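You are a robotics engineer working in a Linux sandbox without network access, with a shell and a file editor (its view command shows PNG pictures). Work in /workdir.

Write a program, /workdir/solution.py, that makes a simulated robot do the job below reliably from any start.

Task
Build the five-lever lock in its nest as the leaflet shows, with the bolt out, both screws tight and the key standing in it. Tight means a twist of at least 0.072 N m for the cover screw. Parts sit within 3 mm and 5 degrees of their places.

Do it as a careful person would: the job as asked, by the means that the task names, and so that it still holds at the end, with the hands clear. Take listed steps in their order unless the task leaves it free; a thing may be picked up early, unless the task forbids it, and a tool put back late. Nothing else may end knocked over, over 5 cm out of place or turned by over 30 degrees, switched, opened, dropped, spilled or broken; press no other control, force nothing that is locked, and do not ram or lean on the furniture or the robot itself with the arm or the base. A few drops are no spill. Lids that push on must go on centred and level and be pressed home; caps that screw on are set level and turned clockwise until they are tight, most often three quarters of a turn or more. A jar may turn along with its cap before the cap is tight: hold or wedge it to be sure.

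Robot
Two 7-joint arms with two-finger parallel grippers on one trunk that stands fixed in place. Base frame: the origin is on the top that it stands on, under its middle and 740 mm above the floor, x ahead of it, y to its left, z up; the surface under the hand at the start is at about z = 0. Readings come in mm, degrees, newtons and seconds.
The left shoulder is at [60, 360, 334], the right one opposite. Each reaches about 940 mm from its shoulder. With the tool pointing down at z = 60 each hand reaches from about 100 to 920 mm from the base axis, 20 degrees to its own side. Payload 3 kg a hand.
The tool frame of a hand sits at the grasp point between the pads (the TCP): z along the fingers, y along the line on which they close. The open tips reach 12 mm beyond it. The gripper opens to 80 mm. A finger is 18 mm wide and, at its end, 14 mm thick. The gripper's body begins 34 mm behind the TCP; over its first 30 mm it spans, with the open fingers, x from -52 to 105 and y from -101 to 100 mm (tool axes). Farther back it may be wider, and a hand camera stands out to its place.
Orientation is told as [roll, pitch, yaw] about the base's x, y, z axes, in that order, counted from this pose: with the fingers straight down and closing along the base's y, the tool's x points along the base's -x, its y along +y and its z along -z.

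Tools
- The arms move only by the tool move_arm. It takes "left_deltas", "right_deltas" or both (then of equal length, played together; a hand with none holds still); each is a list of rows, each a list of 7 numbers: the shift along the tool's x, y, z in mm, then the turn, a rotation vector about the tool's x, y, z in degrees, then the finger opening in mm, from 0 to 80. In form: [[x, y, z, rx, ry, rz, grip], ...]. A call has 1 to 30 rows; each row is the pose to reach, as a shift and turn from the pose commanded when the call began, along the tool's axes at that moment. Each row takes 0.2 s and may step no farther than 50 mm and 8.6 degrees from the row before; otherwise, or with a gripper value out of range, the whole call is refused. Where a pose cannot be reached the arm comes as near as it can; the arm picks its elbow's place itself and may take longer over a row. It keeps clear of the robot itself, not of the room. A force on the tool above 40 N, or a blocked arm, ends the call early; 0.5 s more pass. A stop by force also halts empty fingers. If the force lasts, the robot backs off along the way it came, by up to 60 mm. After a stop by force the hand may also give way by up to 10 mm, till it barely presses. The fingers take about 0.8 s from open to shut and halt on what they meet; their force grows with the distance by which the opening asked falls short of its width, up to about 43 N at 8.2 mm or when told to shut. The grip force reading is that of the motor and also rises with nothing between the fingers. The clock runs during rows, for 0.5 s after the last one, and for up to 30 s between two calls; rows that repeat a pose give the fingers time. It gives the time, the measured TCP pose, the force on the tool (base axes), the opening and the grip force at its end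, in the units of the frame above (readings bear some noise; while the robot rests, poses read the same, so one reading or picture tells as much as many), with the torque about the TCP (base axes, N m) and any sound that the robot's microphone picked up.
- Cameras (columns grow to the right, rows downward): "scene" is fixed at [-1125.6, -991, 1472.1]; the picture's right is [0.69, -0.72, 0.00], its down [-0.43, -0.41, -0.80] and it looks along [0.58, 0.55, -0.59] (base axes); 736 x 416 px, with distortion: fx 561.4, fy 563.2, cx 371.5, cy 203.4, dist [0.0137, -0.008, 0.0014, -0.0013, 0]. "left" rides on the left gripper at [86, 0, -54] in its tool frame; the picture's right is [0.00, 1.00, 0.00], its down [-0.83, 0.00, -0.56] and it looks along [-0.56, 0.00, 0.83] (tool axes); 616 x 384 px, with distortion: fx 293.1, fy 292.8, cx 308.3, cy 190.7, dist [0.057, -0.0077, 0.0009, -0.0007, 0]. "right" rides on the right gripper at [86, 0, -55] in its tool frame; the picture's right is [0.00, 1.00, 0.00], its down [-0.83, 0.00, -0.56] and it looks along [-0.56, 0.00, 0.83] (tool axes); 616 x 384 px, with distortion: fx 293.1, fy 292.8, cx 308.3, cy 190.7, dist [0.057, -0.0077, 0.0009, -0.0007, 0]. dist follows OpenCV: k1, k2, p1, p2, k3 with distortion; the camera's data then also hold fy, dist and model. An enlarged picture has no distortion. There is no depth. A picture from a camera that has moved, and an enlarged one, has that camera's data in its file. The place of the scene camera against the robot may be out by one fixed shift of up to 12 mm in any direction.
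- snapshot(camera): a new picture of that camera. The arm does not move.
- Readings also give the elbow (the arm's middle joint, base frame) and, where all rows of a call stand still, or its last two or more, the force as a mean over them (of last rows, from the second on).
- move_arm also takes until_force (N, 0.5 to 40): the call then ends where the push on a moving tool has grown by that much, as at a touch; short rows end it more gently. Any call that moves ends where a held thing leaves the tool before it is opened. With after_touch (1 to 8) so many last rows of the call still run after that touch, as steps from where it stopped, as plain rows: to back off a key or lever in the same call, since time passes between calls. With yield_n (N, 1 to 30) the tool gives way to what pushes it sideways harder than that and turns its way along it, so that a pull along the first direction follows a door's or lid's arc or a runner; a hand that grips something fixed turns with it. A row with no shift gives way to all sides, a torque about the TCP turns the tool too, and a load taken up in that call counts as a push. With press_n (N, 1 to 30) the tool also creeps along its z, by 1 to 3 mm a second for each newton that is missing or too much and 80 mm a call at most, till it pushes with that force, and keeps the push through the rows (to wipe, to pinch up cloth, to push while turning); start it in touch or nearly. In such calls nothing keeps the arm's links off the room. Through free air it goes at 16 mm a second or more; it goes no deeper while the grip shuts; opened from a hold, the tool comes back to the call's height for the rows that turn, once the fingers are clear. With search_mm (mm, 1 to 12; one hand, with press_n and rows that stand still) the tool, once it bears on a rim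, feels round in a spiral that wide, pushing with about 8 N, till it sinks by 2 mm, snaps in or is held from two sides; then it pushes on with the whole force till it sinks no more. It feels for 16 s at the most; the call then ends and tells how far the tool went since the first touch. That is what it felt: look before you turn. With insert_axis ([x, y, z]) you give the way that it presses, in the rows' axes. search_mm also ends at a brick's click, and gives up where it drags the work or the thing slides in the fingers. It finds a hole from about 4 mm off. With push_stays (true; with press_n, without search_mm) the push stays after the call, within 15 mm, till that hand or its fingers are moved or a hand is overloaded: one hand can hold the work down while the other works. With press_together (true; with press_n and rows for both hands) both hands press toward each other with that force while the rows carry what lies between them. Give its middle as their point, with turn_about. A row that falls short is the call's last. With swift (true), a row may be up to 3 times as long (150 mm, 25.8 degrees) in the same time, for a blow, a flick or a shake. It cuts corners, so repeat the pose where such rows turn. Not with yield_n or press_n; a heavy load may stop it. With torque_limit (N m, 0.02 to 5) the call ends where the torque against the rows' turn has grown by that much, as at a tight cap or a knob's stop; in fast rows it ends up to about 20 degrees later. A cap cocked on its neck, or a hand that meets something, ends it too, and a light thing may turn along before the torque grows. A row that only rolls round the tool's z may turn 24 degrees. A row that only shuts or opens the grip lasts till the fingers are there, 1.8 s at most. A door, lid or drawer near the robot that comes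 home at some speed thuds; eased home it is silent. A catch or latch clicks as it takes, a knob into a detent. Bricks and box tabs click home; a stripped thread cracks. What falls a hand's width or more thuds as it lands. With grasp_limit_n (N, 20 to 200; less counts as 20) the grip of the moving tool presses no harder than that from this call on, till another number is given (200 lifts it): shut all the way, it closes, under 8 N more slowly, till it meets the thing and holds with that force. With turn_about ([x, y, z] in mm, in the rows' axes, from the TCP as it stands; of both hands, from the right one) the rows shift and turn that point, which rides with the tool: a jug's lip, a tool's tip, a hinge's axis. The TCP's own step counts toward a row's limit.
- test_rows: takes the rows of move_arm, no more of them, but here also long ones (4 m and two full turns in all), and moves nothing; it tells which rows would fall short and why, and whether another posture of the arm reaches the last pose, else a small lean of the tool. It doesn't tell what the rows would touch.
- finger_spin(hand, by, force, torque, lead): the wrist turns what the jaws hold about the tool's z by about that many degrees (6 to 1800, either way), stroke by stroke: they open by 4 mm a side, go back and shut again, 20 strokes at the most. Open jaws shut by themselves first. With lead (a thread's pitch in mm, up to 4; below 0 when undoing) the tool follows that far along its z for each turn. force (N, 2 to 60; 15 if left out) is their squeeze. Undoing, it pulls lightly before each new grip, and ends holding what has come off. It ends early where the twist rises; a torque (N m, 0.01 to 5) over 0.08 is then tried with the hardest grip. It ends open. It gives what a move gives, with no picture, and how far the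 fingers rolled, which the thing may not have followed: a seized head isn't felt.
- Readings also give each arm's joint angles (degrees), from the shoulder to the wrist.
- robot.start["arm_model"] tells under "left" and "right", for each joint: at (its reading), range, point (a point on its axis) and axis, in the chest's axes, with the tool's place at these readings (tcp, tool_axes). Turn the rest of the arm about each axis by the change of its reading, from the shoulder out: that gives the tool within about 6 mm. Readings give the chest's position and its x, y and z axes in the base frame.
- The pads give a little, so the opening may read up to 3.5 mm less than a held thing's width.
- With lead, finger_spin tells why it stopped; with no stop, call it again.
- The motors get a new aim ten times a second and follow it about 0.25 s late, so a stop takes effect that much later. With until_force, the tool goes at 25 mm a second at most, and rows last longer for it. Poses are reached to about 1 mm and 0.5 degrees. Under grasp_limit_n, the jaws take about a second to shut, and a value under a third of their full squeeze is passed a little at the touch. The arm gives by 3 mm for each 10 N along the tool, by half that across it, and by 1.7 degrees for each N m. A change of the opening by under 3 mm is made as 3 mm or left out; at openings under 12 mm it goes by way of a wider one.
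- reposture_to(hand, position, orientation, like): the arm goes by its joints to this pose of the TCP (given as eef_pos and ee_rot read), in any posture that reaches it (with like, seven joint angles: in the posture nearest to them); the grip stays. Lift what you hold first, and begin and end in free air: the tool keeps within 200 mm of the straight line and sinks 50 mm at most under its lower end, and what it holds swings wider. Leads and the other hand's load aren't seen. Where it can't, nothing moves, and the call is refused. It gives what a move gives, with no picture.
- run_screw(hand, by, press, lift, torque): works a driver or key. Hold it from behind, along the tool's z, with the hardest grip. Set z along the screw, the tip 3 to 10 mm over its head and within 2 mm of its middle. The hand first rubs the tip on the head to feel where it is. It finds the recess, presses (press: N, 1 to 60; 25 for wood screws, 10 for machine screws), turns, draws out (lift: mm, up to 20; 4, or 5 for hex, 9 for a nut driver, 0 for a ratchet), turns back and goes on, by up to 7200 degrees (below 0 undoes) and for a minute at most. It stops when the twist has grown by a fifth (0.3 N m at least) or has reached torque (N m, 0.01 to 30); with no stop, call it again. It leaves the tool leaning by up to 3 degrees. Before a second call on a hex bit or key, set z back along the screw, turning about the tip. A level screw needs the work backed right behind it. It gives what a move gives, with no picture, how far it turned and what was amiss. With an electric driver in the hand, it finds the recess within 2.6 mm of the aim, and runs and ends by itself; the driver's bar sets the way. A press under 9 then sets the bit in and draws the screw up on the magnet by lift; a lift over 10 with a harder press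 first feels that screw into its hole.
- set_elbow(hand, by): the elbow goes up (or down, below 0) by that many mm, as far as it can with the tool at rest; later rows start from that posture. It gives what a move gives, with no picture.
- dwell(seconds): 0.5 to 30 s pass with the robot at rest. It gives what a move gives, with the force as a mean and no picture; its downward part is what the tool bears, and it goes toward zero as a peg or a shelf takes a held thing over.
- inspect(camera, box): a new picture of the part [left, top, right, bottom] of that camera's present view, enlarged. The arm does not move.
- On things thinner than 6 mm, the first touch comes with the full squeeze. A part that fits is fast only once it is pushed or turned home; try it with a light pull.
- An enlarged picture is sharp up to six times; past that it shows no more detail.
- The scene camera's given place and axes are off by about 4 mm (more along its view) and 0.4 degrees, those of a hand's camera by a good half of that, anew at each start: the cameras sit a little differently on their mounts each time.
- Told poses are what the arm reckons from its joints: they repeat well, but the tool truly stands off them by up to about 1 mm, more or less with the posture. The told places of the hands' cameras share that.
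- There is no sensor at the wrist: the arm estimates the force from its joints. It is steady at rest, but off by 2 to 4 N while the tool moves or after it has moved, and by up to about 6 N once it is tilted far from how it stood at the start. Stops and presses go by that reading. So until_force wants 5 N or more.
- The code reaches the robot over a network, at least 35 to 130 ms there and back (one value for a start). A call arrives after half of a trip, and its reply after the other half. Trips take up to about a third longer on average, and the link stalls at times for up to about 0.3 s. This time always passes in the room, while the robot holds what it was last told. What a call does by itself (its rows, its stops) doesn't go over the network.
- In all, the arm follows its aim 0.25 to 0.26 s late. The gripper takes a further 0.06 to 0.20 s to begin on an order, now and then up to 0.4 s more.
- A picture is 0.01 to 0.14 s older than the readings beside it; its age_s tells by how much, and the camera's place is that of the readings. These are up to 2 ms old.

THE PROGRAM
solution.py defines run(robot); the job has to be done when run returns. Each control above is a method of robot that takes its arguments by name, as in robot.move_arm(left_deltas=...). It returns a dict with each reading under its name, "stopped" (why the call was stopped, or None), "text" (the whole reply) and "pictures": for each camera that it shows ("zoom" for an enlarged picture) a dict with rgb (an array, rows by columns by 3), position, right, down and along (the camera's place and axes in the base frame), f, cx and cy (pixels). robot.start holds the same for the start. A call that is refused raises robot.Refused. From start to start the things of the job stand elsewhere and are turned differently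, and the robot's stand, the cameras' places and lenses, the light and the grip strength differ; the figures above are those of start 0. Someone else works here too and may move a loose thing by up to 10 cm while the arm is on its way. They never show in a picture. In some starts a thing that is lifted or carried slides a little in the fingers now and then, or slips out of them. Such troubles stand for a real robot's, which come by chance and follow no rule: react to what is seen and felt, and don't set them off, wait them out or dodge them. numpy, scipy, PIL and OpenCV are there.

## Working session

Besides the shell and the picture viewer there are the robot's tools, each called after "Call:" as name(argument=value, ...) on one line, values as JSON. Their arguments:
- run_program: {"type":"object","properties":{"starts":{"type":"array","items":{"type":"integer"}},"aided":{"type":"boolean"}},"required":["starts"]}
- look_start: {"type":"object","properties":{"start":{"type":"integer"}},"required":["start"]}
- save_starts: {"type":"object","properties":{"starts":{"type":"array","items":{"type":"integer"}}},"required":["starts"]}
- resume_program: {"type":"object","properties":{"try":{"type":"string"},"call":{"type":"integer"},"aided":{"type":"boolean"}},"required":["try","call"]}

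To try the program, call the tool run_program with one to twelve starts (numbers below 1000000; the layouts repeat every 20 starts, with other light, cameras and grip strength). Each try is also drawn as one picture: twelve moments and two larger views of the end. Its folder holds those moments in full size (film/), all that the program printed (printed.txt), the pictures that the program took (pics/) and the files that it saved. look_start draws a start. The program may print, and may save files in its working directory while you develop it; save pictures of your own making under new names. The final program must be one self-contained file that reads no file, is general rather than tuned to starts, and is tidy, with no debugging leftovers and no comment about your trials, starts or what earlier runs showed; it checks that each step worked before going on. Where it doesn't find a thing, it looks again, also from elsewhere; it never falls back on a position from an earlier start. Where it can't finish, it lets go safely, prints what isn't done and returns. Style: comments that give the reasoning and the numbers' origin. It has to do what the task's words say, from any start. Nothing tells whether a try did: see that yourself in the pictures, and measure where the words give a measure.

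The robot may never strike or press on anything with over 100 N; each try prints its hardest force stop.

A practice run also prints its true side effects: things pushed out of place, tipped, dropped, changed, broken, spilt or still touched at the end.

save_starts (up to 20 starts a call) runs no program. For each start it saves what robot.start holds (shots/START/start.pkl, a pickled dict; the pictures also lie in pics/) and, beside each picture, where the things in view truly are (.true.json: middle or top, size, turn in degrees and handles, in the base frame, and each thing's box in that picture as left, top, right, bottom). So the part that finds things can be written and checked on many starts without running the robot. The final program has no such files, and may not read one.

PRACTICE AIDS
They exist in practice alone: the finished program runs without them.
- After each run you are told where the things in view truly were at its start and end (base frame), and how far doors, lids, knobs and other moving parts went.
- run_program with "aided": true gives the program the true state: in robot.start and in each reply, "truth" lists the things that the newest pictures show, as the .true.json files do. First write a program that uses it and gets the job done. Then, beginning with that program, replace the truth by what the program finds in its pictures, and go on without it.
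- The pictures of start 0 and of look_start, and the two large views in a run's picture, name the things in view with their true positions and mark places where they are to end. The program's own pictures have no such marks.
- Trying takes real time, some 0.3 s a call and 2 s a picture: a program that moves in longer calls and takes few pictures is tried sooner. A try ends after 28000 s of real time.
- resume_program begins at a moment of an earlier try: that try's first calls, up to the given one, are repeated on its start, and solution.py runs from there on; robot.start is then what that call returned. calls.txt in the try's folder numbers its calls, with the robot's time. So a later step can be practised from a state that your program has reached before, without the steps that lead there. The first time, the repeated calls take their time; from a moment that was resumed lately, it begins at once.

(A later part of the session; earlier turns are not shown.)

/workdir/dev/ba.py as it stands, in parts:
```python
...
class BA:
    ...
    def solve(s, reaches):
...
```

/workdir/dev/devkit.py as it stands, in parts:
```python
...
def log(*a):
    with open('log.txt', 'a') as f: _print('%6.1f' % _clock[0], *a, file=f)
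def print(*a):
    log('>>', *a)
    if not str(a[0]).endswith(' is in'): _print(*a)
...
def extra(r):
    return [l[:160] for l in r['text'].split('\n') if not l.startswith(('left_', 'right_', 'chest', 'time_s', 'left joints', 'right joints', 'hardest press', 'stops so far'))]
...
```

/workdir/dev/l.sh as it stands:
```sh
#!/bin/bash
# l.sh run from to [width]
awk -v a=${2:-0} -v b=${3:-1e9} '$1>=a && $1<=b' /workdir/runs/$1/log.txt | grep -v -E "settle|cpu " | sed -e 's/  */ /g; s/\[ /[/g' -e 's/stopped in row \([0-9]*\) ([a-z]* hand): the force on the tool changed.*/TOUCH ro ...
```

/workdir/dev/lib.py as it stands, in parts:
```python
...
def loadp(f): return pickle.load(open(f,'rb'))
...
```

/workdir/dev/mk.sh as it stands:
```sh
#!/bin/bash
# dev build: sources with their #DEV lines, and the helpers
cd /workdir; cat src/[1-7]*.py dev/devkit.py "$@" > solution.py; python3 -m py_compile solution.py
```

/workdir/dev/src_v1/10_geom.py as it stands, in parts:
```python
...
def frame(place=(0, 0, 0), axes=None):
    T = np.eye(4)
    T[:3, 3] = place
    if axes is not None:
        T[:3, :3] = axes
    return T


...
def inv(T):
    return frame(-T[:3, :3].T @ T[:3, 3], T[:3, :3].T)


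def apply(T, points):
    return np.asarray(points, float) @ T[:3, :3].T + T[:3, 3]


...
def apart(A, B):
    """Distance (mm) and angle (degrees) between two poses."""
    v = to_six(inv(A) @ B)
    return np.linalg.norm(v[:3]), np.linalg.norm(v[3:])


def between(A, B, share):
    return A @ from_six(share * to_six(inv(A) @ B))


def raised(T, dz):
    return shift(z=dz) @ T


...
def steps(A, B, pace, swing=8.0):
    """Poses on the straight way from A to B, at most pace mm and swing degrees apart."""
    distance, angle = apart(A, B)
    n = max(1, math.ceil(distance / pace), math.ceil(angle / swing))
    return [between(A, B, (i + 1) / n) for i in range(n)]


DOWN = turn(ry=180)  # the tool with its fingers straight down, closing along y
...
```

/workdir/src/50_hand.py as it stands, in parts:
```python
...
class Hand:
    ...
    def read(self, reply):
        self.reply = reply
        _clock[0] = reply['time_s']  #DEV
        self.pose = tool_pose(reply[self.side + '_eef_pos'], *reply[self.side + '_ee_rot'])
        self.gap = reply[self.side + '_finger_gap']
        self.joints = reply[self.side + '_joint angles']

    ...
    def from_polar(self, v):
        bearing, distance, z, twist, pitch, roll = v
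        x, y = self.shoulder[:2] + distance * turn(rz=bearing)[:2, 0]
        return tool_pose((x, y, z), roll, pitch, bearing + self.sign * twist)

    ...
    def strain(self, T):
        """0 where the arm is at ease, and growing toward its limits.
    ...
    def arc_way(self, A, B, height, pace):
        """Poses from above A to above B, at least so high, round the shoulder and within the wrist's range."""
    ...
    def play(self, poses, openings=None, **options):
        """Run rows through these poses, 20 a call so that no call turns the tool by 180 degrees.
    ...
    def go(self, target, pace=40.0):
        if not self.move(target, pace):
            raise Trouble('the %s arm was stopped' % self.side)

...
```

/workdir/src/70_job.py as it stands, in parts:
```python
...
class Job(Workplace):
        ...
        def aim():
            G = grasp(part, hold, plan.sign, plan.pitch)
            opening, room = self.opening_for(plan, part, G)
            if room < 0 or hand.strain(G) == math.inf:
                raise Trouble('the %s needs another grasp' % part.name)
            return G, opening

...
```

```bash
cd /workdir; for r in 041_start37 041_start27 041_start25 040_start0; do echo == $r; grep -E "elbow| q \[" runs/$r/log.txt | sed -e 's/  */ /g; s/\[ /[/g' | grep -v stroke | sed -e 's/miss.* q \[/q [/' | cut -c1-170 | head -40; done
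```

```text
== 041_start37
 45.2 grip short -0.7 off [0.22 -0.44 -0.28] right [403.5 -68.6 20.3] q [24 26 11 139 -97 16 -52] ['head pan, tilt: [-8.3, 69.0]']
 47.8 ! right [380. -62.9 70.9] q [24 15 14 147 -83 16 -63] ['head pan, tilt: [-8.3, 69.0]', 'stopped in row 4 (right hand): the held thing left the tool; the commanded p
 71.1 grip short 0.5 off [0.02 0.33 -0.79] right [406.5 -67.7 21.9] q [24 28 13 132 6 38 24] ['head pan, tilt: [-8.3, 69.0]']
 79.5 ! right [285.9 -52.6 34.8] q [29 19 20 148 17 29 33] ['head pan, tilt: [-8.3, 69.0]', "stopped in row 3 (right hand): the force on the tool changed by as much as wa
 81.1 ! right [285.8 -52.8 32.6] q [29 20 20 148 17 28 33] ['head pan, tilt: [-8.3, 69.0]', "stopped in row 4 (right hand): the force on the tool changed by as much as wa
 96.5 grip short 0.3 off [0.12 -0.28 -0.24] right [318. -342.7 18.3] q [6 13 -2 165 -6 22 -2] ['head pan, tilt: [-8.3, 69.0]']
 106.3 ! right [281.4 -52.5 48.2] q [28 16 21 149 19 30 31] ['head pan, tilt: [-8.3, 69.0]', "stopped in row 5 (right hand): the force on the tool changed by as much as w
 112.0 elbow right [27. 9. 22. 150. 20. 36. 31.] [27. 9. 22. 150. 20. 36. 31.] [159.0, -274.1, 633.1]
 117.5 ! right [375.3 -604.7 378.1] q [-18 -28 -18 138 -8 72 12] ['head pan, tilt: [-8.3, 69.0]']
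 120.2 elbow right [-24. -32. -23. 133. -12. 78. 8.] [-34. -30. -15. 133. -8. 77. 4.] [-25.9, -326.8, 646.8]
 131.3 elbow left [36. 57. 46. 93. -24. 90. 29.] [37. 56. 44. 94. -23. 90. 28.] [260.9, 135.0, 458.8]
 138.8 grip short -0.4 off [-0.28 -0.63 0.3 ] left [196.2 -171. 16.9] q [42 65 40 81 -24 91 27] ['head pan, tilt: [-8.3, 69.0]']
 152.1 elbow left [-2. 78. 72. 99. -52. 86. -122.] [52. 39. 4. 103. 12. 68. -162.] [219.8, 151.0, 527.2]
 283.0 elbow left [46. 53. 35. 85. -40. 33. 5.] [46. 53. 35. 85. -40. 33. 5.] [228.9, 116.0, 469.1]
 291.7 grip short 0.3 off [-0.85 -0.5 -0.07] left [264. -422.5 74.5] q [46 70 44 69 -54 40 8] ['head pan, tilt: [-8.3, 69.0]']
 301.1 elbow left [-30. 57. 76. 145. -89. 37. 24.] [4. 15. 52. 154. -7. 1. -30.] [186.0, 286.9, 626.0]
 316.9 ! left [379. 85.3 232.3] q [-99 24 134 158 -22 29 -10] ['the left forearm leant on something, up to 88 N', 'head pan, tilt: [-8.3, 69.0]', 'stopped in row 9 (left 
== 041_start27
 34.3 elbow right [-12. -36. -33. 132. -19. 79. 14.] [-33. -30. -16. 133. -8. 77. 4.] [-29.1, -330.1, 647.0]
 35.3 elbow left [4. -12. 25. 119. 19. 103. 26.] [3. -12. 25. 119. 20. 103. 26.] [66.9, 325.1, 658.8]
 39.8 elbow left [7. 26. 24. 131. 14. 35. 52.] [7. 25. 24. 131. 14. 35. 52.] [258.9, 304.0, 587.1]
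 47.4 grip short -0.2 off [-0.15 0.05 0.31] left [431.6 48.3 20.6] q [11 31 24 133 14 27 54] []
 59.2 ! left [284.5 147.6 31.2] q [7 15 30 160 11 24 26] ["stopped in row 5 (left hand): the force on the tool changed by as much as was asked; the commanded pose now lie
 64.0 elbow left [4. 6. 34. 161. 18. 32. 22.] [4. 6. 34. 161. 18. 32. 22.] [156.0, 306.0, 641.9]
 68.5 elbow left [33. 27. 36. 134. 5. 33. 59.] [40. 25. 29. 134. 12. 33. 54.] [187.0, 200.9, 590.1]
 78.0 grip short 0.5 off [-0.08 -0.45 -0.43] left [145.1 -101.4 18.5] q [45 31 28 136 11 24 57] []
 88.4 ! left [280.9 147.5 48.6] q [16 10 24 160 19 28 21] ["stopped in row 6 (left hand): the force on the tool changed by as much as was asked; the commanded pose now li
 94.2 elbow left [15. 1. 24. 161. 21. 36. 20.] [15. 1. 24. 161. 21. 36. 20.] [130.9, 304.9, 647.8]
 110.2 elbow right [-128. -58. 114. 146. 129. 40. -83.] [-162. -28. 140. 139. 140. 14. -120.] [273.1, -347.0, 581.9]
 118.7 elbow right [-137. -25. 108. 124. 12. 70. -38.] [-150. -16. 123. 124. 1. 69. -30.] [206.1, -355.8, 626.0]
 135.5 elbow right [-134. -11. 115. 130. 1. 69. -22.] [-134. -11. 115. 130. 1. 69. -22.] [180.0, -344.0, 636.9]
 138.8 elbow right [-142. 18. 114. 144. -28. 71. -8.] [-147. 15. 120. 144. -25. 70. -10.] [62.8, -443.0, 650.0]
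 159.3 elbow right [-140. 24. 121. 149. -27. 72. 2.] [-162. 15. 143. 149. -17. 68. -7.] [56.8, -413.0, 656.0]
 164.1 elbow right [-164. -78. 106. 122. 67. 116. -26.] [-164. -78. 105. 122. 67. 116. -26.] [383.0, -348.9, 378.0]
 173.7 elbow right [-115. -76. 82. 141. 50. 90. -76.] [-103. -30. 75. 145. 16. 66. -45.] [168.1, -242.9, 619.0]
 190.2 elbow right [-89. -36. 70. 149. 23. 70. -42.] [-63. -18. 44. 150. 3. 66. -25.] [93.1, -298.1, 652.9]
 194.3 elbow right [-48. -6. 60. 133. 10. 75. 6.] [-48. -6. 60. 133. 10. 75. 6.] [120.0, -320.2, 653.0]
 203.4 elbow right [-43. 1. 64. 129. 8. 74. 17.] [-43. 1. 64. 129. 8. 74. 17.] [141.2, -334.0, 649.0]
 208.2 elbow right [-1. -55. 47. 165. 27. 87. -30.] [37. -40. 8. 166. 4. 79. -5.] [-60.9, -435.1, 627.9]
 251.8 elbow right [-4. 11. -24. 163. -120. 42. -5.] [-4. 11. -24. 163. -120. 42. -5.] [190.0, -403.1, 630.9]
 260.7 elbow right [-3. -8. -26. 144. -16. 66. -18.] [-3. -8. -26. 144. -16. 66. -18.] [88.0, -397.0, 656.9]
 278.3 elbow right [5. -13. -25. 149. -14. 68. -10.] [5. -13. -25. 149. -14. 68. -10.] [65.0, -394.0, 659.2]
 283.6 elbow right [-1. 11. -27. 163. -120. 42. -5.] [-1. 11. -27. 163. -120. 42. -5.] [190.9, -399.1, 631.0]
 305.3 ! right [311.7 -581.3 32. ] q [-23 32 -26 132 33 72 -2] ["stopped in row 2 (right hand): the force on the tool changed by as much as was asked; the commanded pose 
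 313.0 elbow right [-6. -7. -23. 144. -16. 66. -19.] [-6. -7. -23. 144. -16. 66. -19.] [91.1, -395.9, 657.0]
 330.0 elbow right [-8. -3. -23. 168. -116. 43. -18.] [-8. -3. -22. 168. -116. 43. -18.] [117.2, -399.9, 653.0]
 338.2 elbow right [-30. 30. -25. 128. 32. 77. 3.] [-42. 28. -13. 128. 27. 74. 7.] [210.1, -521.0, 575.0]
 342.2 ! right [310.8 -581.4 31.6] q [-41 29 -10 134 26 68 5] []
 343.3 ! right [311.2 -581.8 31.9] q [-41 29 -10 134 26 68 5] ["stopped in row 2 (right hand): the force on the tool changed by as much as was asked; the commanded pose n
 369.9 ! right [307.6 -554.5 31.7] q [-22 16 0 164 -120 50 -1] ["stopped in row 3 (right hand): the force on the tool changed by as much as was asked; the commanded pose 
 404.7 ! right [311.3 -581.2 32.1] q [-41 29 -8 133 23 68 4] ["stopped in row 2 (right hand): the force on the tool changed by as much as was asked; the commanded pose no
 440.1 elbow right [19. -44. 27. 166. 14. 81. -16.] [36. -40. 8. 166. 4. 79. -5.] [-61.9, -435.1, 628.0]
 475.2 elbow right [39. -2. 23. 133. 25. 63. 47.] [39. -2. 23. 134. 25. 63. 47.] [92.0, -293.1, 652.1]
 484.1 elbow right [-14. -35. -31. 132. -17. 79. 13.] [-38. -30. -12. 133. -6. 76. 2.] [-17.9, -319.7, 649.1]
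 530.7 elbow left [-36. -36. -26. 161. -19. 79. -1.] [-42. -35. -20. 161. -16. 78. -4.] [-44.9, 303.0, 638.0]
== 041_start25
 32.6 elbow right [-24. -32. -24. 133. -13. 77. 9.] [-34. -30. -16. 133. -8. 76. 4.] [-28.0, -328.0, 647.0]
 37.0 elbow left [31. 9. 28. 157. 32. 27. 35.] [31. 9. 28. 157. 32. 27. 35.] [144.0, 264.0, 635.1]
 43.9 grip short -0.5 off [0.42 -0.32 0.74] left [169.6 39.6 21.6] q [35 19 31 158 36 16 35] []
 51.5 ! left [284.7 -2.8 34.8] q [32 24 21 141 15 31 38] ["stopped in row 5 (left hand): the force on the tool changed by as much as was asked; the commanded pose now lie
 53.2 ! left [284.8 -2.9 32.8] q [32 24 21 141 15 30 38] ["stopped in row 4 (left hand): the force on the tool changed by as much as was asked; the commanded pose now lie
 57.7 elbow left [31. 18. 22. 142. 16. 36. 39.] [31. 18. 22. 142. 16. 36. 39.] [187.9, 246.0, 612.2]
 75.4 elbow right [14. 9. 25. 159. 6. 52. 9.] [14. 9. 25. 159. 6. 52. 9.] [171.0, -296.0, 634.1]
 84.7 grip short -0.2 off [-0.08 0.28 0.14] right [179. -211.1 18.5] q [16 17 24 164 4 39 10] []
 100.7 ! right [276.3 -5.2 50.9] q [36 20 29 148 -98 44 -25] ["stopped in row 4 (right hand): the force on the tool changed by as much as was asked; the commanded pose no
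 102.1 ! right [276. -5.6 50.9] q [36 20 29 148 -98 44 -25] ["stopped in row 4 (right hand): the force on the tool changed by as much as was asked; the commanded pose now
 113.5 ! right [276.8 -3.9 47.8] q [37 20 29 148 -101 46 -23] ['the right tool went since the first touch: [1.0, 1.8, -3.2]', 'stopped in row 3 (right hand): it sank and 
 113.5 felt right [276.8 -3.9 47.8] q [37 20 29 148 -101 46 -23] ['the right tool went since the first touch: [1.0, 1.8, -3.2]', 'stopped in row 3 (right hand): it sank a
 126.0 elbow right [36. 13. 30. 151. -95. 42. -28.] [36. 13. 30. 150. -95. 42. -28.] [148.9, -245.9, 627.0]
 131.8 elbow right [-13. 39. 52. 139. 1. 15. -93.] [10. 28. 35. 136. 43. 22. -123.] [255.9, -278.0, 582.0]
 139.4 grip short 0.8 off [-0.81 0.07 -0.4 ] right [406. -17.7 17.1] q [6 34 32 135 40 20 -129] []
 146.4 ! right [427.1 -144.4 17. ] q [-7 28 30 142 43 24 -140] ["stopped in row 6 (right hand): the force on the tool changed by as much as was asked; the commanded pose 
 150.6 elbow right [-8. 22. 31. 144. 43. 28. -138.] [-8. 22. 31. 144. 43. 28. -138.] [249.0, -343.0, 599.9]
 161.8 grip short 0.0 off [0.09 -0.35 0.19] right [424.7 -142.5 14.8] q [61 32 -15 135 -59 48 -20] []
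 173.5 ! right [338. -53.2 52.3] q [9 21 31 145 32 31 -140] ["stopped in row 3 (right hand): the force on the tool changed by as much as was asked; the commanded pose now
 174.6 ! right [337.3 -53.2 52.4] q [9 21 31 145 32 31 -140] ["stopped in row 2 (right hand): the force on the tool changed by as much as was asked; the commanded pose no
 191.8 ! right [339.9 -51.1 51. ] q [7 22 33 144 31 30 -140] ['the right tool went since the first touch: [2.6, 2.0, -1.3]']
 191.8 felt right [339.9 -51.1 51. ] q [7 22 33 144 31 30 -140] ['the right tool went since the first touch: [2.6, 2.0, -1.3]']
 199.7 ! right [341.6 -55.7 50.1] q [4 24 33 143 33 34 -143] ["stopped in row 3 (right hand): the force on the tool changed by as much as was asked; the commanded pose no
 201.2 ! right [341.6 -55.7 50.1] q [4 24 34 143 33 34 -143] ["stopped in row 5 (right hand): the force on the tool changed by as much as was asked; the commanded pose no
 214.3 ! right [345.4 -59.2 45. ] q [2 25 34 143 34 33 -143] ['the right tool went since the first touch: [3.5, -3.5, -5.1]', 'stopped in row 3 (right hand): it sank and 
 214.3 felt right [345.4 -59.2 45. ] q [2 25 34 143 34 33 -143] ['the right tool went since the first touch: [3.5, -3.5, -5.1]', 'stopped in row 3 (right hand): it sank a
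 223.3 elbow right [-1. 8. 38. 145. 38. 46. -140.] [-1. 8. 38. 145. 38. 46. -140.] [171.9, -310.0, 636.9]
 230.4 elbow right [-12. 5. 50. 131. 12. 65. 31.] [-12. 5. 50. 131. 12. 65. 31.] [154.0, -314.9, 644.0]
 236.0 elbow right [-7. 17. 53. 122. 5. 65. 44.] [9. 13. 36. 122. 11. 66. 39.] [185.0, -292.0, 628.0]
 244.0 elbow right [22. 9. 42. 156. -97. 46. -24.] [22. 9. 42. 156. -97. 46. -24.] [143.9, -267.9, 636.0]
 260.9 ! left [399.2 -51.8 114. ] q [33 43 16 90 4 93 18] []
 269.9 grip short 0.1 off [0.14 -0.32 0.07] left [339.8 -55.8 56.9] q [39 49 18 92 -5 92 12] []
 270.6 ! left [339.8 -56.3 68.2] q [39 47 18 92 -5 92 12] ['stopped in row 2 (left hand): the held thing left the tool; the commanded pose is now the measured one']
 292.3 grip short -0.7 off [-0.27 0.48 0.71] left [337. -55.4 51.2] q [43 49 19 92 -19 93 -7] []
 305.7 elbow left [30. 24. 27. 129. -23. 46. -16.] [50. 21. 7. 129. -12. 44. -24.] [173.9, 207.9, 599.9]
 403.6 elbow left [41. 59. 36. 76. 2. 44. -27.] [52. 54. 20. 76. 22. 46. -37.] [222.0, 104.2, 456.1]
 411.1 grip short 0.2 off [0.39 -0.23 -0.41] left [267.8 -370.7 74. ] q [54 56 21 79 23 41 -38] []
 427.3 ! left [287.8 -0.4 81.9] q [19 16 29 145 51 36 -82] ["stopped in row 1 (left hand): the force on the tool changed by as much as was asked; the commanded pose now l
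 431.9 elbow left [18. 7. 30. 146. 50. 43. -78.] [18. 7. 30. 146. 50. 43. -78.] [151.1, 286.0, 639.2]
== 040_start0
 29.0 elbow right [-11. -36. -34. 132. -19. 79. 15.] [-76.1, -380.0, 630.0]
 30.3 -> right [299.6 -680.7 429.3] q [-32 -30 -17 133 -9 76 5] ['right hand out of reach, approached as far as the arm can: row 1']
 30.3 elbow left [11. -11. 18. 119. 19. 102. 26.] [70.1, 333.1, 659.1]
 31.2 -> left [364.5 110.1 400. ] q [11 -11 17 119 19 102 26] ['left hand out of reach, approached as far as the arm can: row 1']
 31.2 elbow left [11. -11. 17. 119. 19. 102. 26.] [70.1, 333.1, 659.1]
 33.6 -> left [364.5 110.1 400. ] q [11 -11 17 119 19 102 26] ['left hand out of reach, approached as far as the arm can: row 1']
 33.6 elbow left [11. -11. 17. 119. 19. 102. 26.] [70.1, 333.1, 659.1]
 35.5 -> left [364.5 110.1 400. ] q [11 -11 17 119 19 102 26] ['left hand out of reach, approached as far as the arm can: row 1']
 35.5 elbow left [11. -11. 17. 119. 19. 102. 26.] [70.1, 333.1, 659.1]
 37.1 -> left [364.5 110.1 400. ] q [11 -11 17 119 19 102 26] ['left hand out of reach, approached as far as the arm can: row 1']
 44.4 elbow left [47. 29. 35. 131. -48. 36. -39.] [170.0, 172.1, 576.8]
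 45.5 -> left [122.9 -140.2 60.1] q [56 26 26 132 -42 33 -43] ['left hand out of reach, approached as far as the arm can: row 1']
 49.1 elbow left [52. 20. 31. 133. -35. 37. -49.] [132.8, 197.1, 606.9]
 50.5 -> left [122.3 -140.2 105.5] q [75 17 9 134 -23 33 -57] ['left hand out of reach, approached as far as the arm can: row 1']
 64.1 elbow left [75. 22. 15. 128. -36. 44. -41.] [87.1, 170.1, 598.1]
 65.0 -> left [89.9 -149.8 96.4] q [75 22 15 128 -36 44 -41] ['left hand out of reach, approached as far as the arm can: row 1']
 72.5 grip short 0.1 off [-0.05 -0.38 -0.04] left [89.9 -148.7 21. ] q [71 33 18 125 -48 40 -31] []
 73.7 elbow left [70. 29. 20. 126. -46. 42. -33.] [110.9, 141.9, 572.1]
 74.6 -> left [89.7 -149.1 47.5] q [70 29 20 126 -46 42 -33] ['left hand out of reach, approached as far as the arm can: row 1']
 98.4 elbow left [17. -47. -16. 136. -12. 90. 6.] [-101.0, 434.1, 607.9]
 99.6 -> left [370.2 400.2 479.8] q [7 -45 -9 136 -6 89 0] ['left hand out of reach, approached as far as the arm can: row 1']
 99.6 elbow right [-32. -30. -17. 133. -9. 76. 5.] [-32.0, -331.9, 646.0]
 100.5 -> right [299.5 -680.7 429.5] q [-32 -31 -17 133 -9 76 5] ['right hand out of reach, approached as far as the arm can: row 1']
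 100.5 elbow right [-32. -31. -17. 133. -9. 76. 5.] [-32.0, -331.9, 646.0]
 103.5 -> right [299.5 -680.7 429.5] q [-32 -31 -17 133 -9 76 5] ['right hand out of reach, approached as far as the arm can: row 1']
 116.1 elbow right [50. 41. 27. 107. -44. 40. -77.] [200.0, -135.2, 525.2]
 117.2 -> right [235.3 249.9 64. ] q [58 38 18 108 -35 37 -82] ['right hand out of reach, approached as far as the arm can: row 1']
 124.6 grip short 0.1 off [-0.14 0.2 -0.01] right [232.9 291.9 21.7] q [62 49 16 96 -36 39 -81] []
 126.3 elbow right [61. 47. 17. 96. -36. 40. -81.] [176.1, -99.1, 493.2]
 127.5 -> right [232.7 293. 41.3] q [70 45 6 97 -24 37 -88] ['right hand out of reach, approached as far as the arm can: row 1']
 142.4 ! right [262.8 113.9 32.4] q [74 30 -6 126 -1 33 -22] ["stopped in row 10 (right hand): the force on the tool changed by as much as was asked; the commanded pose n
 150.1 elbow right [70. 13. -17. 119. 26. 66. 39.] [134.0, -228.0, 623.2]
 151.0 -> right [324.4 90.7 211.3] q [70 13 -17 119 26 66 39] ['right hand out of reach, approached as far as the arm can: row 1']
 188.5 ! right [533.5 -398.2 339.1] q [42 -10 -46 124 -3 73 27] []
 192.1 elbow right [7. -46. -45. 131. -30. 85. 26.] [-116.0, -441.2, 596.8]
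 194.2 -> right [299.8 -678.6 429.9] q [-51 -29 -2 133 -1 76 -2] ['right hand out of reach, approached as far as the arm can: row 1']
```

```bash
cd /workdir; cat > dev/x1.py <<'EOF'

class Arm:
    def __init__(self, start, side):
        m = start['arm_model'][side]
        self.at, self.limits = np.array(m['at']), np.array(m['range'])
        chest = frame(start['chest position'], np.array(start['chest axes']).T)
        self.points, self.axes = apply(chest, m['point']), np.array(m['axis']) @ chest[:3, :3].T
        self.axes /= np.linalg.norm(self.axes, axis=1)[:, None]
        self.tool = chest @ frame(m['tcp'], Rotation.from_matrix(np.array(m['tool_axes']).T).as_matrix())
    def fk(self, q):
        T, P, A = np.eye(4), [], []
        for p, a, d in zip(self.points, self.axes, np.asarray(q) - self.at):
            P.append(apply(T, p)); A.append(T[:3, :3] @ a)
            R = Rotation.from_rotvec(a * math.radians(d)).as_matrix()
            T = T @ frame(p - R @ p, R)
        return T @ self.tool, np.array(P), np.array(A)
    def jac(self, q):
        T, P, A = self.fk(q)
        return T, np.r_[np.cross(A, T[:3, 3] - P).T / 1000, A.T]
    def ik(self, target, q, j3=0):
        q = np.array(q, float)
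        for _ in range(60):
            T, J = self.jac(q)
            e = np.r_[(target - T)[:3, 3] / 1000, Rotation.from_matrix(target[:3, :3] @ T[:3, :3].T).as_rotvec(), math.radians(j3 - q[2])]
            J = np.r_[J, np.eye(7)[2:3]]
            d = J.T @ np.linalg.solve(J @ J.T + 1e-4 * np.eye(7), e)
            q += np.degrees(d * min(1, 0.3 / max(np.abs(d).max(), 1e-9)))
        return q

def run(robot):
    hand = Hand(robot, 'right'); arm = Arm(robot.start, 'right')
    rng = np.random.default_rng(1); data = []
    hand.go(raised(hand.aim, 420 - hand.aim[2, 3]))
    def rp(T, like):
        t0 = hand.reply['time_s']; q0 = hand.joints
        yaw, pitch, roll = Rotation.from_matrix((T @ DOWN)[:3, :3]).as_euler('ZYX', degrees=True)
        try:
            hand.read(robot.reposture_to(hand='right', position=[float(v) for v in T[:3, 3]], orientation=[float(roll), float(pitch), float(yaw)], like=[float(v) for v in like]))
        except robot.Refused as r:
            log('refused', r); return
        hand.aim = T
        log('reposture', 'dt %.1f' % (hand.reply['time_s'] - t0), np.round(q0), '->', np.round(hand.joints), 'like', np.round(like), 'miss', apart(T, hand.pose), extra(hand.reply))
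    for i in range(24):
        v = np.array([rng.uniform(-30, 45), rng.uniform(300, 520), rng.uniform(150, 330), rng.uniform(-150, 70), rng.choice([0, 20, 30, 45, -30]), 0])
        B = hand.from_polar(v)
        if B[0, 3] > 480 or hand.strain(B) > 2: continue
        across = hand.arc_way(hand.aim, B, 0, 40)
        poses = [T for A, C in zip(across, across[1:]) for T in steps(A, C, 48, 8.4)]
        for k in range(0, len(poses), 7):
            q0, A = hand.joints, hand.aim
            ok = hand.play(poses[k:k + 7])
            data.append((q0, A, poses[k:k + 7], hand.joints, hand.pose, ok))
            if not ok: break
        log(i, np.round(v), np.round(hand.joints), hand.reply['right_elbow'], 'fk', apart(arm.fk(hand.joints)[0], hand.pose))
        if i % 3 == 2:
            like = arm.ik(hand.aim, hand.joints)
            mid = arm.fk((like + hand.joints) / 2)[0]
            log('   mid', (mid - hand.aim)[:3, 3], apart(mid, hand.aim))
            rp(hand.aim, like)
    pickle.dump(data, open('data.pkl', 'wb'))
EOF
dev/mk.sh dev/x1.py
```

```text
(no output)
```

Call:
run_program(starts=[0])

```text
start 0: the program ran to its end; ended at 65 s after 35 calls; force stops 0; side effects: none; picture: runs/042_start0/film.png
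truly, at the start (base frame, mm): deadbolt middle [79.0, -112.0, 9.0], turned 110.0 degrees; green-dot lever middle [260.0, 468.0, 13.0], turned -3.0 degrees; white-dot lever middle [260.0, 241.0, 13.0], turned 1.0 degrees; blue-dot lever middle [260.0, 413.0, 13.0], turned -1.0 degrees; black-dot lever middle [260.0, 354.0, 13.0], turned 3.0 degrees; keyhole curtain middle [261.0, -14.0, 9.0], turned -76.0 degrees; lock cover middle [215.0, -94.0, 7.0], turned -11.0 degrees; leaflet middle [475.0, 389.0, 133.0], turned -94.0 degrees; yellow screwdriver middle [362.0, -107.0, 15.0], turned -83.0 degrees; stock carton middle [600.0, -340.0, 45.0], turned -95.0 degrees; lock case middle [253.0, 98.0, 20.0], turned -90.0 degrees
truly, at the end (base frame, mm): deadbolt middle [79.0, -112.0, 9.0], turned 110.0 degrees; green-dot lever middle [260.0, 468.0, 13.0], turned -3.0 degrees; white-dot lever middle [260.0, 241.0, 13.0], turned 1.0 degrees; blue-dot lever middle [260.0, 413.0, 13.0], turned -1.0 degrees; black-dot lever middle [260.0, 354.0, 13.0], turned 3.0 degrees; keyhole curtain middle [261.0, -14.0, 9.0], turned -76.0 degrees; lock cover middle [215.0, -94.0, 7.0], turned -11.0 degrees; lever key middle [216.0, -273.0, 41.0], turned -90.0 degrees; cover screw middle [307.0, -203.0, 4.0], turned -69.0 degrees; yellow screwdriver middle [362.0, -107.0, 15.0], turned -83.0 degrees; leaflet middle [475.0, 389.0, 133.0], turned -94.0 degrees; stock carton middle [600.0, -340.0, 45.0], turned -95.0 degrees; lock case middle [253.0, 98.0, 20.0], turned -90.0 degrees
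truly, parts that move: white box left front ear turns from 90 (shut) to 0 (open) degrees: -0 at the start, -0 to -0 on the way, -0 at the end; white box inner wall turns from 90 (shut) to 0 (open) degrees: -0 at the start, -0 to -0 on the way, -0 at the end; white box wall top turns from 90 (shut) to 0 (open) degrees: -0 at the start, -0 to -0 on the way, -0 at the end; white box front wall turns from 90 (shut) to 0 (open) degrees: -0 at the start, -0 to -0 on the way, -0 at the end; white box left side turns from 90 (shut) to 0 (open) degrees: -0 at the start, -0 to -0 on the way, -0 at the end; white box right front ear turns from 90 (shut) to 0 (open) degrees: -0 at the start, -0 to -0 on the way, -0 at the end
```

```bash
cd /workdir; cat runs/042_start0/log.txt | cut -c1-260
```

```text
   6.4 2 [-28. 466. 247. -77.  30.   0.] [ -2.  -1. -17. 133. -32.  64. -50.] [132.9, -386.0, 651.1] fk (np.float64(1.0891320202064028), np.float64(0.10848947718056237))
   6.4    mid [0.45 0.37 0.13] (np.float64(0.5974984780321022), np.float64(0.10219606991317746))
   7.8 reposture dt 1.4 [ -2.  -1. -17. 133. -32.  64. -50.] -> [ -2.  -1. -17. 133. -32.  64. -50.] like [-19.  -1.  -0. 133. -31.  64. -50.] miss (np.float64(0.44885672939595017), np.float64(0.10331363257272351)) []
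   9.4 3 [ -7. 400. 174. -61.  45.   0.] [ 11.   8.  -4. 136. -33.  73. -28.] [184.1, -343.1, 636.1] fk (np.float64(0.5993721690573186), np.float64(0.09384707101970469))
  10.8 4 [-15. 358. 285. -88.  30.   0.] [  8. -26.  -9. 153. -36.  67. -55.] [-3.9, -383.0, 652.9] fk (np.float64(0.7734361897268068), np.float64(0.11421839258859712))
  15.6 5 [ 44. 512. 280. -31.  30.   0.] [ 33.  14.  17. 107. -16.  88. -20.] [174.1, -257.1, 621.9] fk (np.float64(1.0824440072500998), np.float64(0.19457949024680035))
  15.6    mid [-0.34  0.46 -0.94] (np.float64(1.0937178595519872), np.float64(0.21639204820048033))
  17.6 reposture dt 2.0 [ 33.  14.  17. 107. -16.  88. -20.] -> [ 46.  13.   3. 107. -13.  88. -22.] like [ 49.  13.  -0. 107. -13.  87. -22.] miss (np.float64(0.7336615773103476), np.float64(0.2622057336516353)) []
  21.4 6 [ -9. 335. 325. -36.  20.   0.] [ 20. -29. -21. 144. -18.  82. -19.] [-9.1, -416.0, 648.0] fk (np.float64(0.6503807958381022), np.float64(0.16470058629866877))
  25.0 8 [ -27.  416.  233. -136.   30.    0.] [ 16. -24. -41. 158. -68.  39. -80.] [6.0, -432.0, 648.1] fk (np.float64(0.5286946256566917), np.float64(0.03609083942669118))
  25.0    mid [ 0.64 -0.35 10.06] (np.float64(10.086845790058922), np.float64(0.8501893039499152))
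  27.0 reposture dt 2.0 [ 16. -24. -41. 158. -68.  39. -80.] -> [-26. -19.   0. 160. -53.  26. -89.] like [-26. -19.   0. 160. -53.  26. -89.] miss (np.float64(0.32064554775763343), np.float64(0.18100375976056265)) []
  32.6 9 [ 34. 430. 197.  35.  45.   0.] [ -1.  17.  28. 120.  12.  85.  24.] [223.1, -324.1, 615.2] fk (np.float64(0.6339283419334156), np.float64(0.03311419707478275))
  37.9 10 [   8.  412.  286. -117.   30.    0.] [ -0. -25.  17. 155. -32.  43. -88.] [-1.1, -335.9, 654.0] fk (np.float64(0.8344524637555324), np.float64(0.044618424297755366))
  40.8 16 [  37.  393.  256. -145.   30.    0.] [  24.  -30.   16.  167.  -31.   20. -114.] [-29.9, -374.1, 648.0] fk (np.float64(0.4616436585028656), np.float64(0.09076698611813244))
  46.3 17 [ 39. 482. 309.  -5.  45.   0.] [  5.  24.  41.  95. -12. 112.   7.] [241.9, -288.1, 596.1] fk (np.float64(0.6336043445541315), np.float64(0.1351496992471269))
  46.3    mid [ -1.96   0.75 -10.63] (np.float64(10.833157165076573), np.float64(1.6135573996402885))
  48.3 reposture dt 2.0 [  5.  24.  41.  95. -12. 112.   7.] -> [ 39.  19.   1.  96.  -3. 110.  -3.] like [ 40.  19.   0.  96.  -3. 110.  -3.] miss (np.float64(0.33940409049245895), np.float64(0.07472854033060922)) []
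  51.7 19 [ 32. 336. 218. -80.   0.   0.] [ 42. -28. -12. 165.  -8.  42. -74.] [15.0, -424.0, 650.8] fk (np.float64(0.7696904772859148), np.float64(0.21771147894993603))
  53.7 21 [  2. 323. 264. -66.  20.   0.] [ 18. -29.  -8. 157. -22.  65. -44.] [-13.9, -395.0, 649.9] fk (np.float64(0.6483582407033558), np.float64(0.07043596152908592))
  57.4 22 [ 24. 444. 228.  41.  20.   0.] [ 19.  -1.   1. 134.  13.  64.  29.] [133.9, -333.1, 651.2] fk (np.float64(0.7930869070403064), np.float64(0.05943789445854284))
  63.2 23 [  31.  375.  248. -107.   45.    0.] [ 36. -20.  12. 158. -53.  56. -55.] [21.8, -367.1, 658.1] fk (np.float64(0.43304010630659), np.float64(0.0896463694615508))
  63.2    mid [0.15 0.12 0.63] (np.float64(0.6551446386274012), np.float64(0.10313750697415384))
  64.6 reposture dt 1.4 [ 36. -20.  12. 158. -53.  56. -55.] -> [ 37. -20.  11. 158. -53.  56. -54.] like [ 48. -20.  -0. 158. -56.  59. -52.] miss (np.float64(0.4701918256197161), np.float64(0.3065269992409745)) []
```

```bash
cd /workdir; export OPENBLAS_NUM_THREADS=1; cat > dev/x1a.py <<'EOF'
exec(open('/workdir/dev/lib.py').read())
exec(open('/workdir/dev/x1.py').read().split('def run')[0])
start=loadp('/workdir/shots/0/start.pkl'); arm=Arm(start,'right')
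data=loadp('/workdir/runs/042_start0/data.pkl')
def sim(q,A,poses,W=np.ones(7)):
    q=np.array(q,float)
    off=inv(A)@arm.fk(q)[0]
    for P0,P1 in zip([A]+poses,poses):
        for s in (0.5,1):
            target=between(P0,P1,s)@off
            for _ in range(3):
                T,J=arm.jac(q)
                e=np.r_[(target-T)[:3,3]/1000,Rotation.from_matrix(target[:3,:3]@T[:3,:3].T).as_rotvec()]
                Jw=J*W
                q+=np.degrees(W*(Jw.T@np.linalg.solve(Jw@Jw.T+1e-6*np.eye(6),e)))
    return q
for q0,A,poses,q1,B,ok in data:
    q=sim(q0,A,poses)
    T,J=arm.jac(q); n=np.linalg.svd(J)[2][-1]; n*=np.sign(n[2])
    print(len(poses),ok,np.round(q0).astype(int),np.round(q1).astype(int),'null err %.1f'%((q1-q)@n), 'n',n.round(2))
EOF
python3 dev/x1a.py
```

```text
7 True [ 23  -1   5 106   0  74  28] [ 10   2  -7 113  -4  79 -18] null err 1.0 n [-0.7  -0.    0.71 -0.   -0.02  0.    0.02]
7 True [ 10   2  -7 113  -4  79 -18] [  0   0 -16 130 -27  67 -48] null err 0.7 n [-0.71 -0.    0.71  0.   -0.    0.    0.  ]
1 True [  0   0 -16 130 -27  67 -48] [ -2  -1 -17 133 -32  64 -50] null err 0.1 n [-0.71  0.    0.71  0.    0.01 -0.01 -0.01]
5 True [ -2  -1 -17 133 -32  64 -50] [ 11   8  -4 136 -33  73 -28] null err 0.5 n [-0.7  -0.01  0.71 -0.01 -0.08  0.05  0.07]
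4 True [ 11   8  -4 136 -33  73 -28] [  8 -26  -9 153 -36  67 -55] null err 0.5 n [-0.68  0.04  0.64  0.03  0.25 -0.17 -0.21]
7 True [  8 -26  -9 153 -36  67 -55] [ 20  -5   4 131 -23  75 -40] null err 0.7 n [-0.71 -0.01  0.7   0.    0.05 -0.02 -0.04]
7 True [ 20  -5   4 131 -23  75 -40] [ 33  14  17 107 -16  88 -20] null err 0.7 n [-0.66  0.05  0.72 -0.01 -0.14  0.04  0.12]
7 True [ 46  13   3 107 -13  88 -22] [ 30  -8  -9 130 -13  80 -24] null err 2.0 n [-0.71  0.02  0.69  0.    0.08 -0.02 -0.07]
6 True [ 30  -8  -9 130 -13  80 -24] [ 20 -29 -21 144 -18  82 -19] null err -4.0 n [-0.69  0.1   0.62  0.02  0.25 -0.09 -0.26]
7 True [ 20 -29 -21 144 -18  82 -19] [ 20 -25 -30 152 -45  61 -60] null err 1.6 n [-0.66  0.16  0.62  0.04  0.27 -0.22 -0.2 ]
4 True [ 20 -25 -30 152 -45  61 -60] [ 16 -24 -41 158 -68  39 -80] null err -1.6 n [-0.64  0.21  0.61  0.03  0.26 -0.29 -0.14]
7 True [-26 -19   0 160 -53  26 -89] [-10   6  24 130 -26  77 -26] null err -1.9 n [-0.7   0.03  0.71 -0.01 -0.06  0.03  0.05]
7 True [-10   6  24 130 -26  77 -26] [ -1  17  28 120  12  85  24] null err -1.6 n [-0.67  0.1   0.7   0.01 -0.17 -0.04  0.16]
7 True [ -1  17  28 120  12  85  24] [ -2   8  33 123 -18  87 -15] null err 2.6 n [-0.69  0.06  0.71 -0.01 -0.08  0.03  0.08]
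7 True [ -2   8  33 123 -18  87 -15] [ -2 -19  24 149 -31  53 -69] null err -1.0 n [-0.67 -0.11  0.65  0.03  0.26 -0.12 -0.2 ]
2 True [ -2 -19  24 149 -31  53 -69] [  0 -25  17 155 -32  43 -88] null err -0.3 n [-0.62 -0.09  0.62  0.04  0.36 -0.14 -0.26]
7 True [  0 -25  17 155 -32  43 -88] [  20  -30   17  166  -31   22 -111] null err 0.7 n [-0.46 -0.08  0.54  0.05  0.56 -0.13 -0.39]
1 True [  20  -30   17  166  -31   22 -111] [  24  -30   16  167  -31   20 -114] null err -0.2 n [-0.42 -0.08  0.53  0.05  0.59 -0.12 -0.41]
7 True [  24  -30   16  167  -31   20 -114] [  6 -16  43 143 -29  59 -63] null err 0.9 n [-0.67 -0.18  0.64  0.02  0.25 -0.11 -0.19]
7 True [  6 -16  43 143 -29  59 -63] [  5  14  45 110 -25 101 -17] null err -1.5 n [-0.63  0.17  0.72 -0.02 -0.16  0.09  0.16]
4 True [  5  14  45 110 -25 101 -17] [  5  24  41  95 -12 112   7] null err 2.1 n [-0.58  0.2   0.72 -0.01 -0.21  0.06  0.23]
7 True [ 39  19   1  96  -3 110  -3] [ 39 -15   0 146 -14  60 -40] null err 0.8 n [-0.69 -0.    0.68  0.01  0.18 -0.04 -0.15]
4 True [ 39 -15   0 146 -14  60 -40] [ 42 -28 -12 165  -8  42 -74] null err 0.4 n [-0.56  0.05  0.63  0.01  0.44 -0.04 -0.32]
7 True [ 42 -28 -12 165  -8  42 -74] [ 18 -29  -8 157 -22  65 -44] null err 0.5 n [-0.65  0.04  0.64  0.03  0.3  -0.12 -0.26]
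7 True [ 18 -29  -8 157 -22  65 -44] [ 18  -7  -2 138   1  69   2] null err 0.7 n [-0.71  0.    0.7  -0.    0.08  0.   -0.07]
4 True [ 18  -7  -2 138   1  69   2] [ 19  -1   1 134  13  64  29] null err 0.3 n [-0.71 -0.    0.71 -0.    0.01  0.   -0.01]
7 True [ 19  -1   1 134  13  64  29] [ 23   2   5 128  -4  78  -7] null err 0.6 n [-0.7   0.    0.71 -0.   -0.02  0.    0.02]
7 True [ 23   2   5 128  -4  78  -7] [ 29  -5  12 138 -28  74 -36] null err 0.5 n [-0.71 -0.01  0.7   0.01  0.05 -0.03 -0.04]
6 True [ 29  -5  12 138 -28  74 -36] [ 36 -20  12 158 -53  56 -55] null err -3.3 n [-0.67 -0.07  0.66  0.03  0.21 -0.19 -0.15]
```

```bash
cd /workdir; dev/l.sh 041_start25 0 262 200 | grep -v -E "survey|spots|elbow|plan"; 
```

```text
 8.0 calibrate left [0.72 1.05 -4.37 -0.14 0.03 0.03] q 0.99
 10.1 calibrate right [2.91 -0.72 0.08 0.19 -0.09 -0.11] q 0.98
 10.1 001_case q 0.91 [302.63 -1.17 0.76 0.22 0.03 -89.95] score 0.69
 10.1 002_key q 0.16 [265.6 -315.8 1.51 -0.95 1.05 95.62] score 0.08
 10.1 003_key q 0.91 [267.34 -373.02 1.62 1.3 -1.58 -89.91] score 0.40
 10.1 004_screw_1 q 0.58 [407.59 -18.75 4.5 -80.8 43.15 101.53] score 0.40
 10.1 005_screw_2 q 0.47 [409.51 -217.67 4.45 -36.92 70.6 46.4 ] score 0.33
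 10.1 ===== curtain t 10.1
 37.0 008_curtain q 0.97 [168.82 39.91 0.25 -0.05 0.06 -85.62] score 0.70
 38.2 009_curtain_stereo q 0.94 [168.79 39.86 1.3 0.08 -0.05 -85.72] flat
 43.9 grip short -0.5 off [0.42 -0.32 0.74] left [169.6 39.6 21.6] miss [-0.62 -0.37 -0.21] F [0.7, -0.3, 0.0] gap 13.8 39.8 q [35 19 31 158 36 16 35] []
 47.8 010_curtain_held q 0.95 [283.39 -2.29 38.41 0.29 -0.65 -89.84] change [0.42 -0. 0.04 0.29 -0.37 -0.04] slid q 0.96 [0.39 0.03 1.8 0.07 0.18 -0.14]
 47.8 011_case q 0.91 [302.69 -2.01 0.74 0.2 0.04 -89.95] change [0.84 0.06 -0.02 -0.02 -0.01 0. ]
 51.5 ! left [284.7 -2.8 34.8] miss [-0.22 0.34 3.56] F [1.1, 1.1, -1.0] gap 13.8 40.3 q [32 24 21 141 15 31 38] ["TOUCH row 5
 51.5 seat lowered off [-0.22 0.34 2.43] TOUCH row 5
 53.2 ! left [284.8 -2.9 32.8] miss [0.1 -0.1 1.43] F [-0.9, -0.7, -1.5] gap 13.8 40.2 q [32 24 21 141 15 30 38] ["TOUCH row 4
 53.2 seat lowered off [-0.12 0.24 0.43] TOUCH row 4
 56.0 012_case q 0.91 [302.75 -1.89 0.6 0.2 0.04 -89.91] change [-0.12 0.06 -0.14 0. 0. 0.03]
 56.0 013_curtain q 0.97 [283.87 -2.9 11.48 0.24 -0.2 -89.85] score 0.66
 56.0 placed curtain off [-0.05 0.15 -0.08 0.17 -0.13 0.07]
 56.0 >> the curtain is in
 56.0 ===== cover t 56.0
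 57.7 test left  row 7, 8, 9, 10, 11, 12, 13 (row 7: the arm would meet the other arm; short by 33.0 mm and 19.0 degrees)
 57.7 test left  row 7, 8, 9 (row 7: the arm would meet the other arm; short by 29.0 mm and 15.0 degrees)
 57.7 test left  row 8 (row 8: the arm would meet the other arm; short by 13.0 mm and 7.0 degrees)
 75.4 014_cover q 0.98 [156.96 -223.45 -0.12 0.02 -0.33 116.4 ] score 0.81
 76.8 015_cover_stereo q 0.96 [157.01 -223.38 -0.02 0.04 -0.38 116.42] flat
 84.7 grip short -0.2 off [-0.08 0.28 0.14] right [179. -211.1 18.5] miss [1.45 0.21 -0.51] F [0.1, 0.6, 1.2] gap 16.7 39.6 q [16 17 24 164 4 39 10] []
 94.4 016_case q 0.74 [301.59 -4.26 0. 0.13 -0.01 -90.04] change [2.36 -1.16 -0.59 -0.02 -0.08 -0.13]
 96.1 017_cover_held q 0.89 [300.9 -4.87 37.53 0.54 -0.62 -89.74] change [-0.07 -0.02 -0.21 -0.01 0.45 -0.31] slid q 0.88 [-0.07 -0.02 -0.39 0. 0.21 -0.31]
 100.7 ! right [276.3 -5.2 50.9] miss [1.85 0.24 3.47] F [-0.6, -1.3, 0.9] gap 16.7 39.6 q [36 20 29 148 -98 44 -25] ["TOUCH row 4
 100.7 seat lowered off [-0.08 0.1 2.73] TOUCH row 4
 102.1 ! right [276. -5.6 50.9] miss [-0.3 -0.4 3.73] F [0.0, -1.5, 1.0] gap 16.7 40.1 q [36 20 29 148 -98 44 -25] ["TOUCH row 4
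 102.1 seat lowered off [-0.38 -0.3 2.73] TOUCH row 4
 113.5 ! right [276.8 -3.9 47.8] miss [0.8 1.7 -3.1] F [1.0, 0.0, 0.1] gap 16.7 40.2 q [37 20 29 148 -101 46 -23] ['the right tool went since the first touch: [1.0, 1.8, -3.2]', 'stopped in row 3 (rig
 113.5 felt right [276.8 -3.9 47.8] miss [0. 0. 0.] F [1.0, 0.0, 0.1] gap 16.7 40.2 q [37 20 29 148 -101 46 -23] ['the right tool went since the first touch: [1.0, 1.8, -3.2]', 'stopped in row 3 (righ
 113.5 seat felt off [0.42 1.4 -0.37] stopped in row 3 (right hand): it sank and bears again, or is held fro
 116.3 018_case q 0.74 [301.12 -2.68 0.01 0.13 -0.03 -89.96] change [-1.57 -0.47 0.01 0.01 -0.01 0.08]
 116.3 019_cover q 0.91 [301.04 -2.88 30.26 0.02 -0.04 -89.63] score 0.55
 116.3 placed cover off [0.16 -0.03 0.24 -0.06 -0.07 0.33]
 116.3 >> the cover is in
 116.3 ===== screw 1 t 116.3
 131.8 020_screw_1 q 0.92 [407.13 -18.97 5.29 -80.64 43.12 101.57] score 0.50
 133.3 021_screw_1_stereo q 0.91 [406.93 -18.94 5.11 -81.07 42.82 101.95] flat
 139.4 grip short 0.8 off [-0.81 0.07 -0.4 ] right [406. -17.7 17.1] miss [-0.34 0.38 0.13] F [-0.6, 0.3, 2.2] gap 8.0 20.9 q [6 34 32 135 40 20 -129] []
 143.2 022_screw_1_held q 0.94 [427.4 -146.62 10.13 -79.54 44.54 99.38] change [0.6 -0.09 -0.43 -1.14 0.1 -0.4 ] slid q 0.94 [0.6 -0.09 -0.43 -1.14 0.1 -0.4 ]
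 146.4 ! right [427.1 -144.4 17. ] miss [0.03 0.53 1.69] F [-1.7, 1.1, 1.9] gap 8.0 21.6 q [-7 28 30 142 43 24 -140] ["TOUCH row 6
 154.5 023_screw_1 q 0.74 [426.5 -146.56 4.27 -80.55 45.23 99.49] score 0.41
 155.9 024_screw_1_stereo q 0.71 [426.74 -146.43 3.91 -79.75 44.23 100.1 ] flat
 161.8 grip short 0.0 off [0.09 -0.35 0.19] right [424.7 -142.5 14.8] miss [0.4 0.01 0.31] F [1.3, -1.3, 0.2] gap 7.9 30.3 q [61 32 -15 135 -59 48 -20] []
 169.0 025_screw_1_held q 0.71 [330.94 -48.59 49.26 -1.35 0.07 149.65] change [1.15 -0.03 0.34 -0.03 0.81 0.13] slid q 0.71 [1.15 -0.03 0.34 -0.03 0.81 0.13]
 169.0 026_case q 0.61 [297.5 -1.03 0.19 0.17 0.38 -89.71] change [-1.66 -3.62 0.18 -0.23 0.29 0.24]
 173.5 ! right [338. -53.2 52.3] miss [0.95 0.78 4.51] F [-0.1, 0.5, 1.3] gap 7.9 30.3 q [9 21 31 145 32 31 -140] ["TOUCH row 3
 173.5 seat lowered off [0.56 0.05 4.22] TOUCH row 3
 174.6 ! right [337.3 -53.2 52.4] miss [-0.7 -0. 4.32] F [-0.4, 1.1, 1.6] gap 7.9 30.2 q [9 21 31 145 32 31 -140] ["TOUCH row 2
 174.6 seat lowered off [-0.14 0.05 4.32] TOUCH row 2
 191.8 ! right [339.9 -51.1 51. ] miss [2.6 2.1 -1.4] F [-1.5, 2.2, 5.4] gap 7.9 30.2 q [7 22 33 144 31 30 -140] ['the right tool went since the first touch: [2.6, 2.0, -1.3]']
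 191.8 felt right [339.9 -51.1 51. ] miss [0. 0. 0.] F [-1.5, 2.2, 5.4] gap 7.9 30.2 q [7 22 33 144 31 30 -140] ['the right tool went since the first touch: [2.6, 2.0, -1.3]']
 191.8 seat felt off [2.46 2.15 2.92] None
 192.8 027_screw_1_held q 0.69 [327.22 -45.88 49.33 -5.95 1.5 148.84] change [-1.12 0.07 2.18 -0.05 4.83 0.5 ] slid q 0.69 [-1.12 0.07 2.18 -0.05 4.83 0.5 ]
 192.8 028_case q 0.77 [299.91 -1.47 0.4 0.22 0.18 -89.74] change [0.45 2.4 0.22 0.17 -0.1 -0.02]
 199.7 ! right [341.6 -55.7 50.1] miss [0.19 -0.32 3.71] F [-1.9, 0.9, 2.0] gap 7.9 30.2 q [4 24 33 143 33 34 -143] ["TOUCH row 3
 199.7 seat lowered off [-0.39 -0.6 3.47] TOUCH row 3
 201.2 ! right [341.6 -55.7 50.1] miss [0. 0. 3.47] F [-1.7, 0.3, 2.0] gap 7.9 30.0 q [4 24 34 143 33 34 -143] ["TOUCH row 5
 201.2 seat lowered off [-0.39 -0.6 3.47] TOUCH row 5
 214.3 ! right [345.4 -59.2 45. ] miss [3.8 -3.5 -5.1] F [0.7, 0.7, 0.3] gap 7.8 29.9 q [2 25 34 143 34 33 -143] ['the right tool went since the first touch: [3.5, -3.5, -5.1]', 'stopped in row 3 (rig
 214.3 felt right [345.4 -59.2 45. ] miss [0. 0. 0.] F [0.7, 0.7, 0.3] gap 7.8 29.9 q [2 25 34 143 34 33 -143] ['the right tool went since the first touch: [3.5, -3.5, -5.1]', 'stopped in row 3 (right
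 214.3 seat felt off [3.41 -4.1 -1.63] stopped in row 3 (right hand): it sank and bears again, or is held fro
 218.7 029_case q 0.72 [300.5 -1.05 0.41 0.36 0.11 -89.81] change [-0.42 0.59 0.01 0.13 0.05 -0.08]
 218.7 030_screw_1 q 0.62 [332.08 -50.59 38.14 0.68 1.61 -94.7 ] score 0.24
 218.7 placed screw 1 off [2.47 0.51 0.51 -0.73 1.13 -4.9 ]
 218.7 >> the screw 1 does not look seated
 230.4 032_screw_1 q 0.73 [337.83 -53. 39.76 2.49 2.16 -4.32] score 0.60
 233.7 033_screw_1_stereo q 0.69 [337.76 -53.07 37.46 0.41 5.73 -3.79] TILTED (flat 0.31)
 244.0 034_screw_1 q 0.78 [336.11 -53.65 37.33 1.74 5.47 -31.07] score 0.55
 244.0 >> the screw 1 lies another way round
 260.9 ! left [399.2 -51.8 114. ] miss [5.12 -1.12 2.1 ] F [0.5, 2.6, -1.8] gap 23.6 0.2 q [33 43 16 90 4 93 18] []
```

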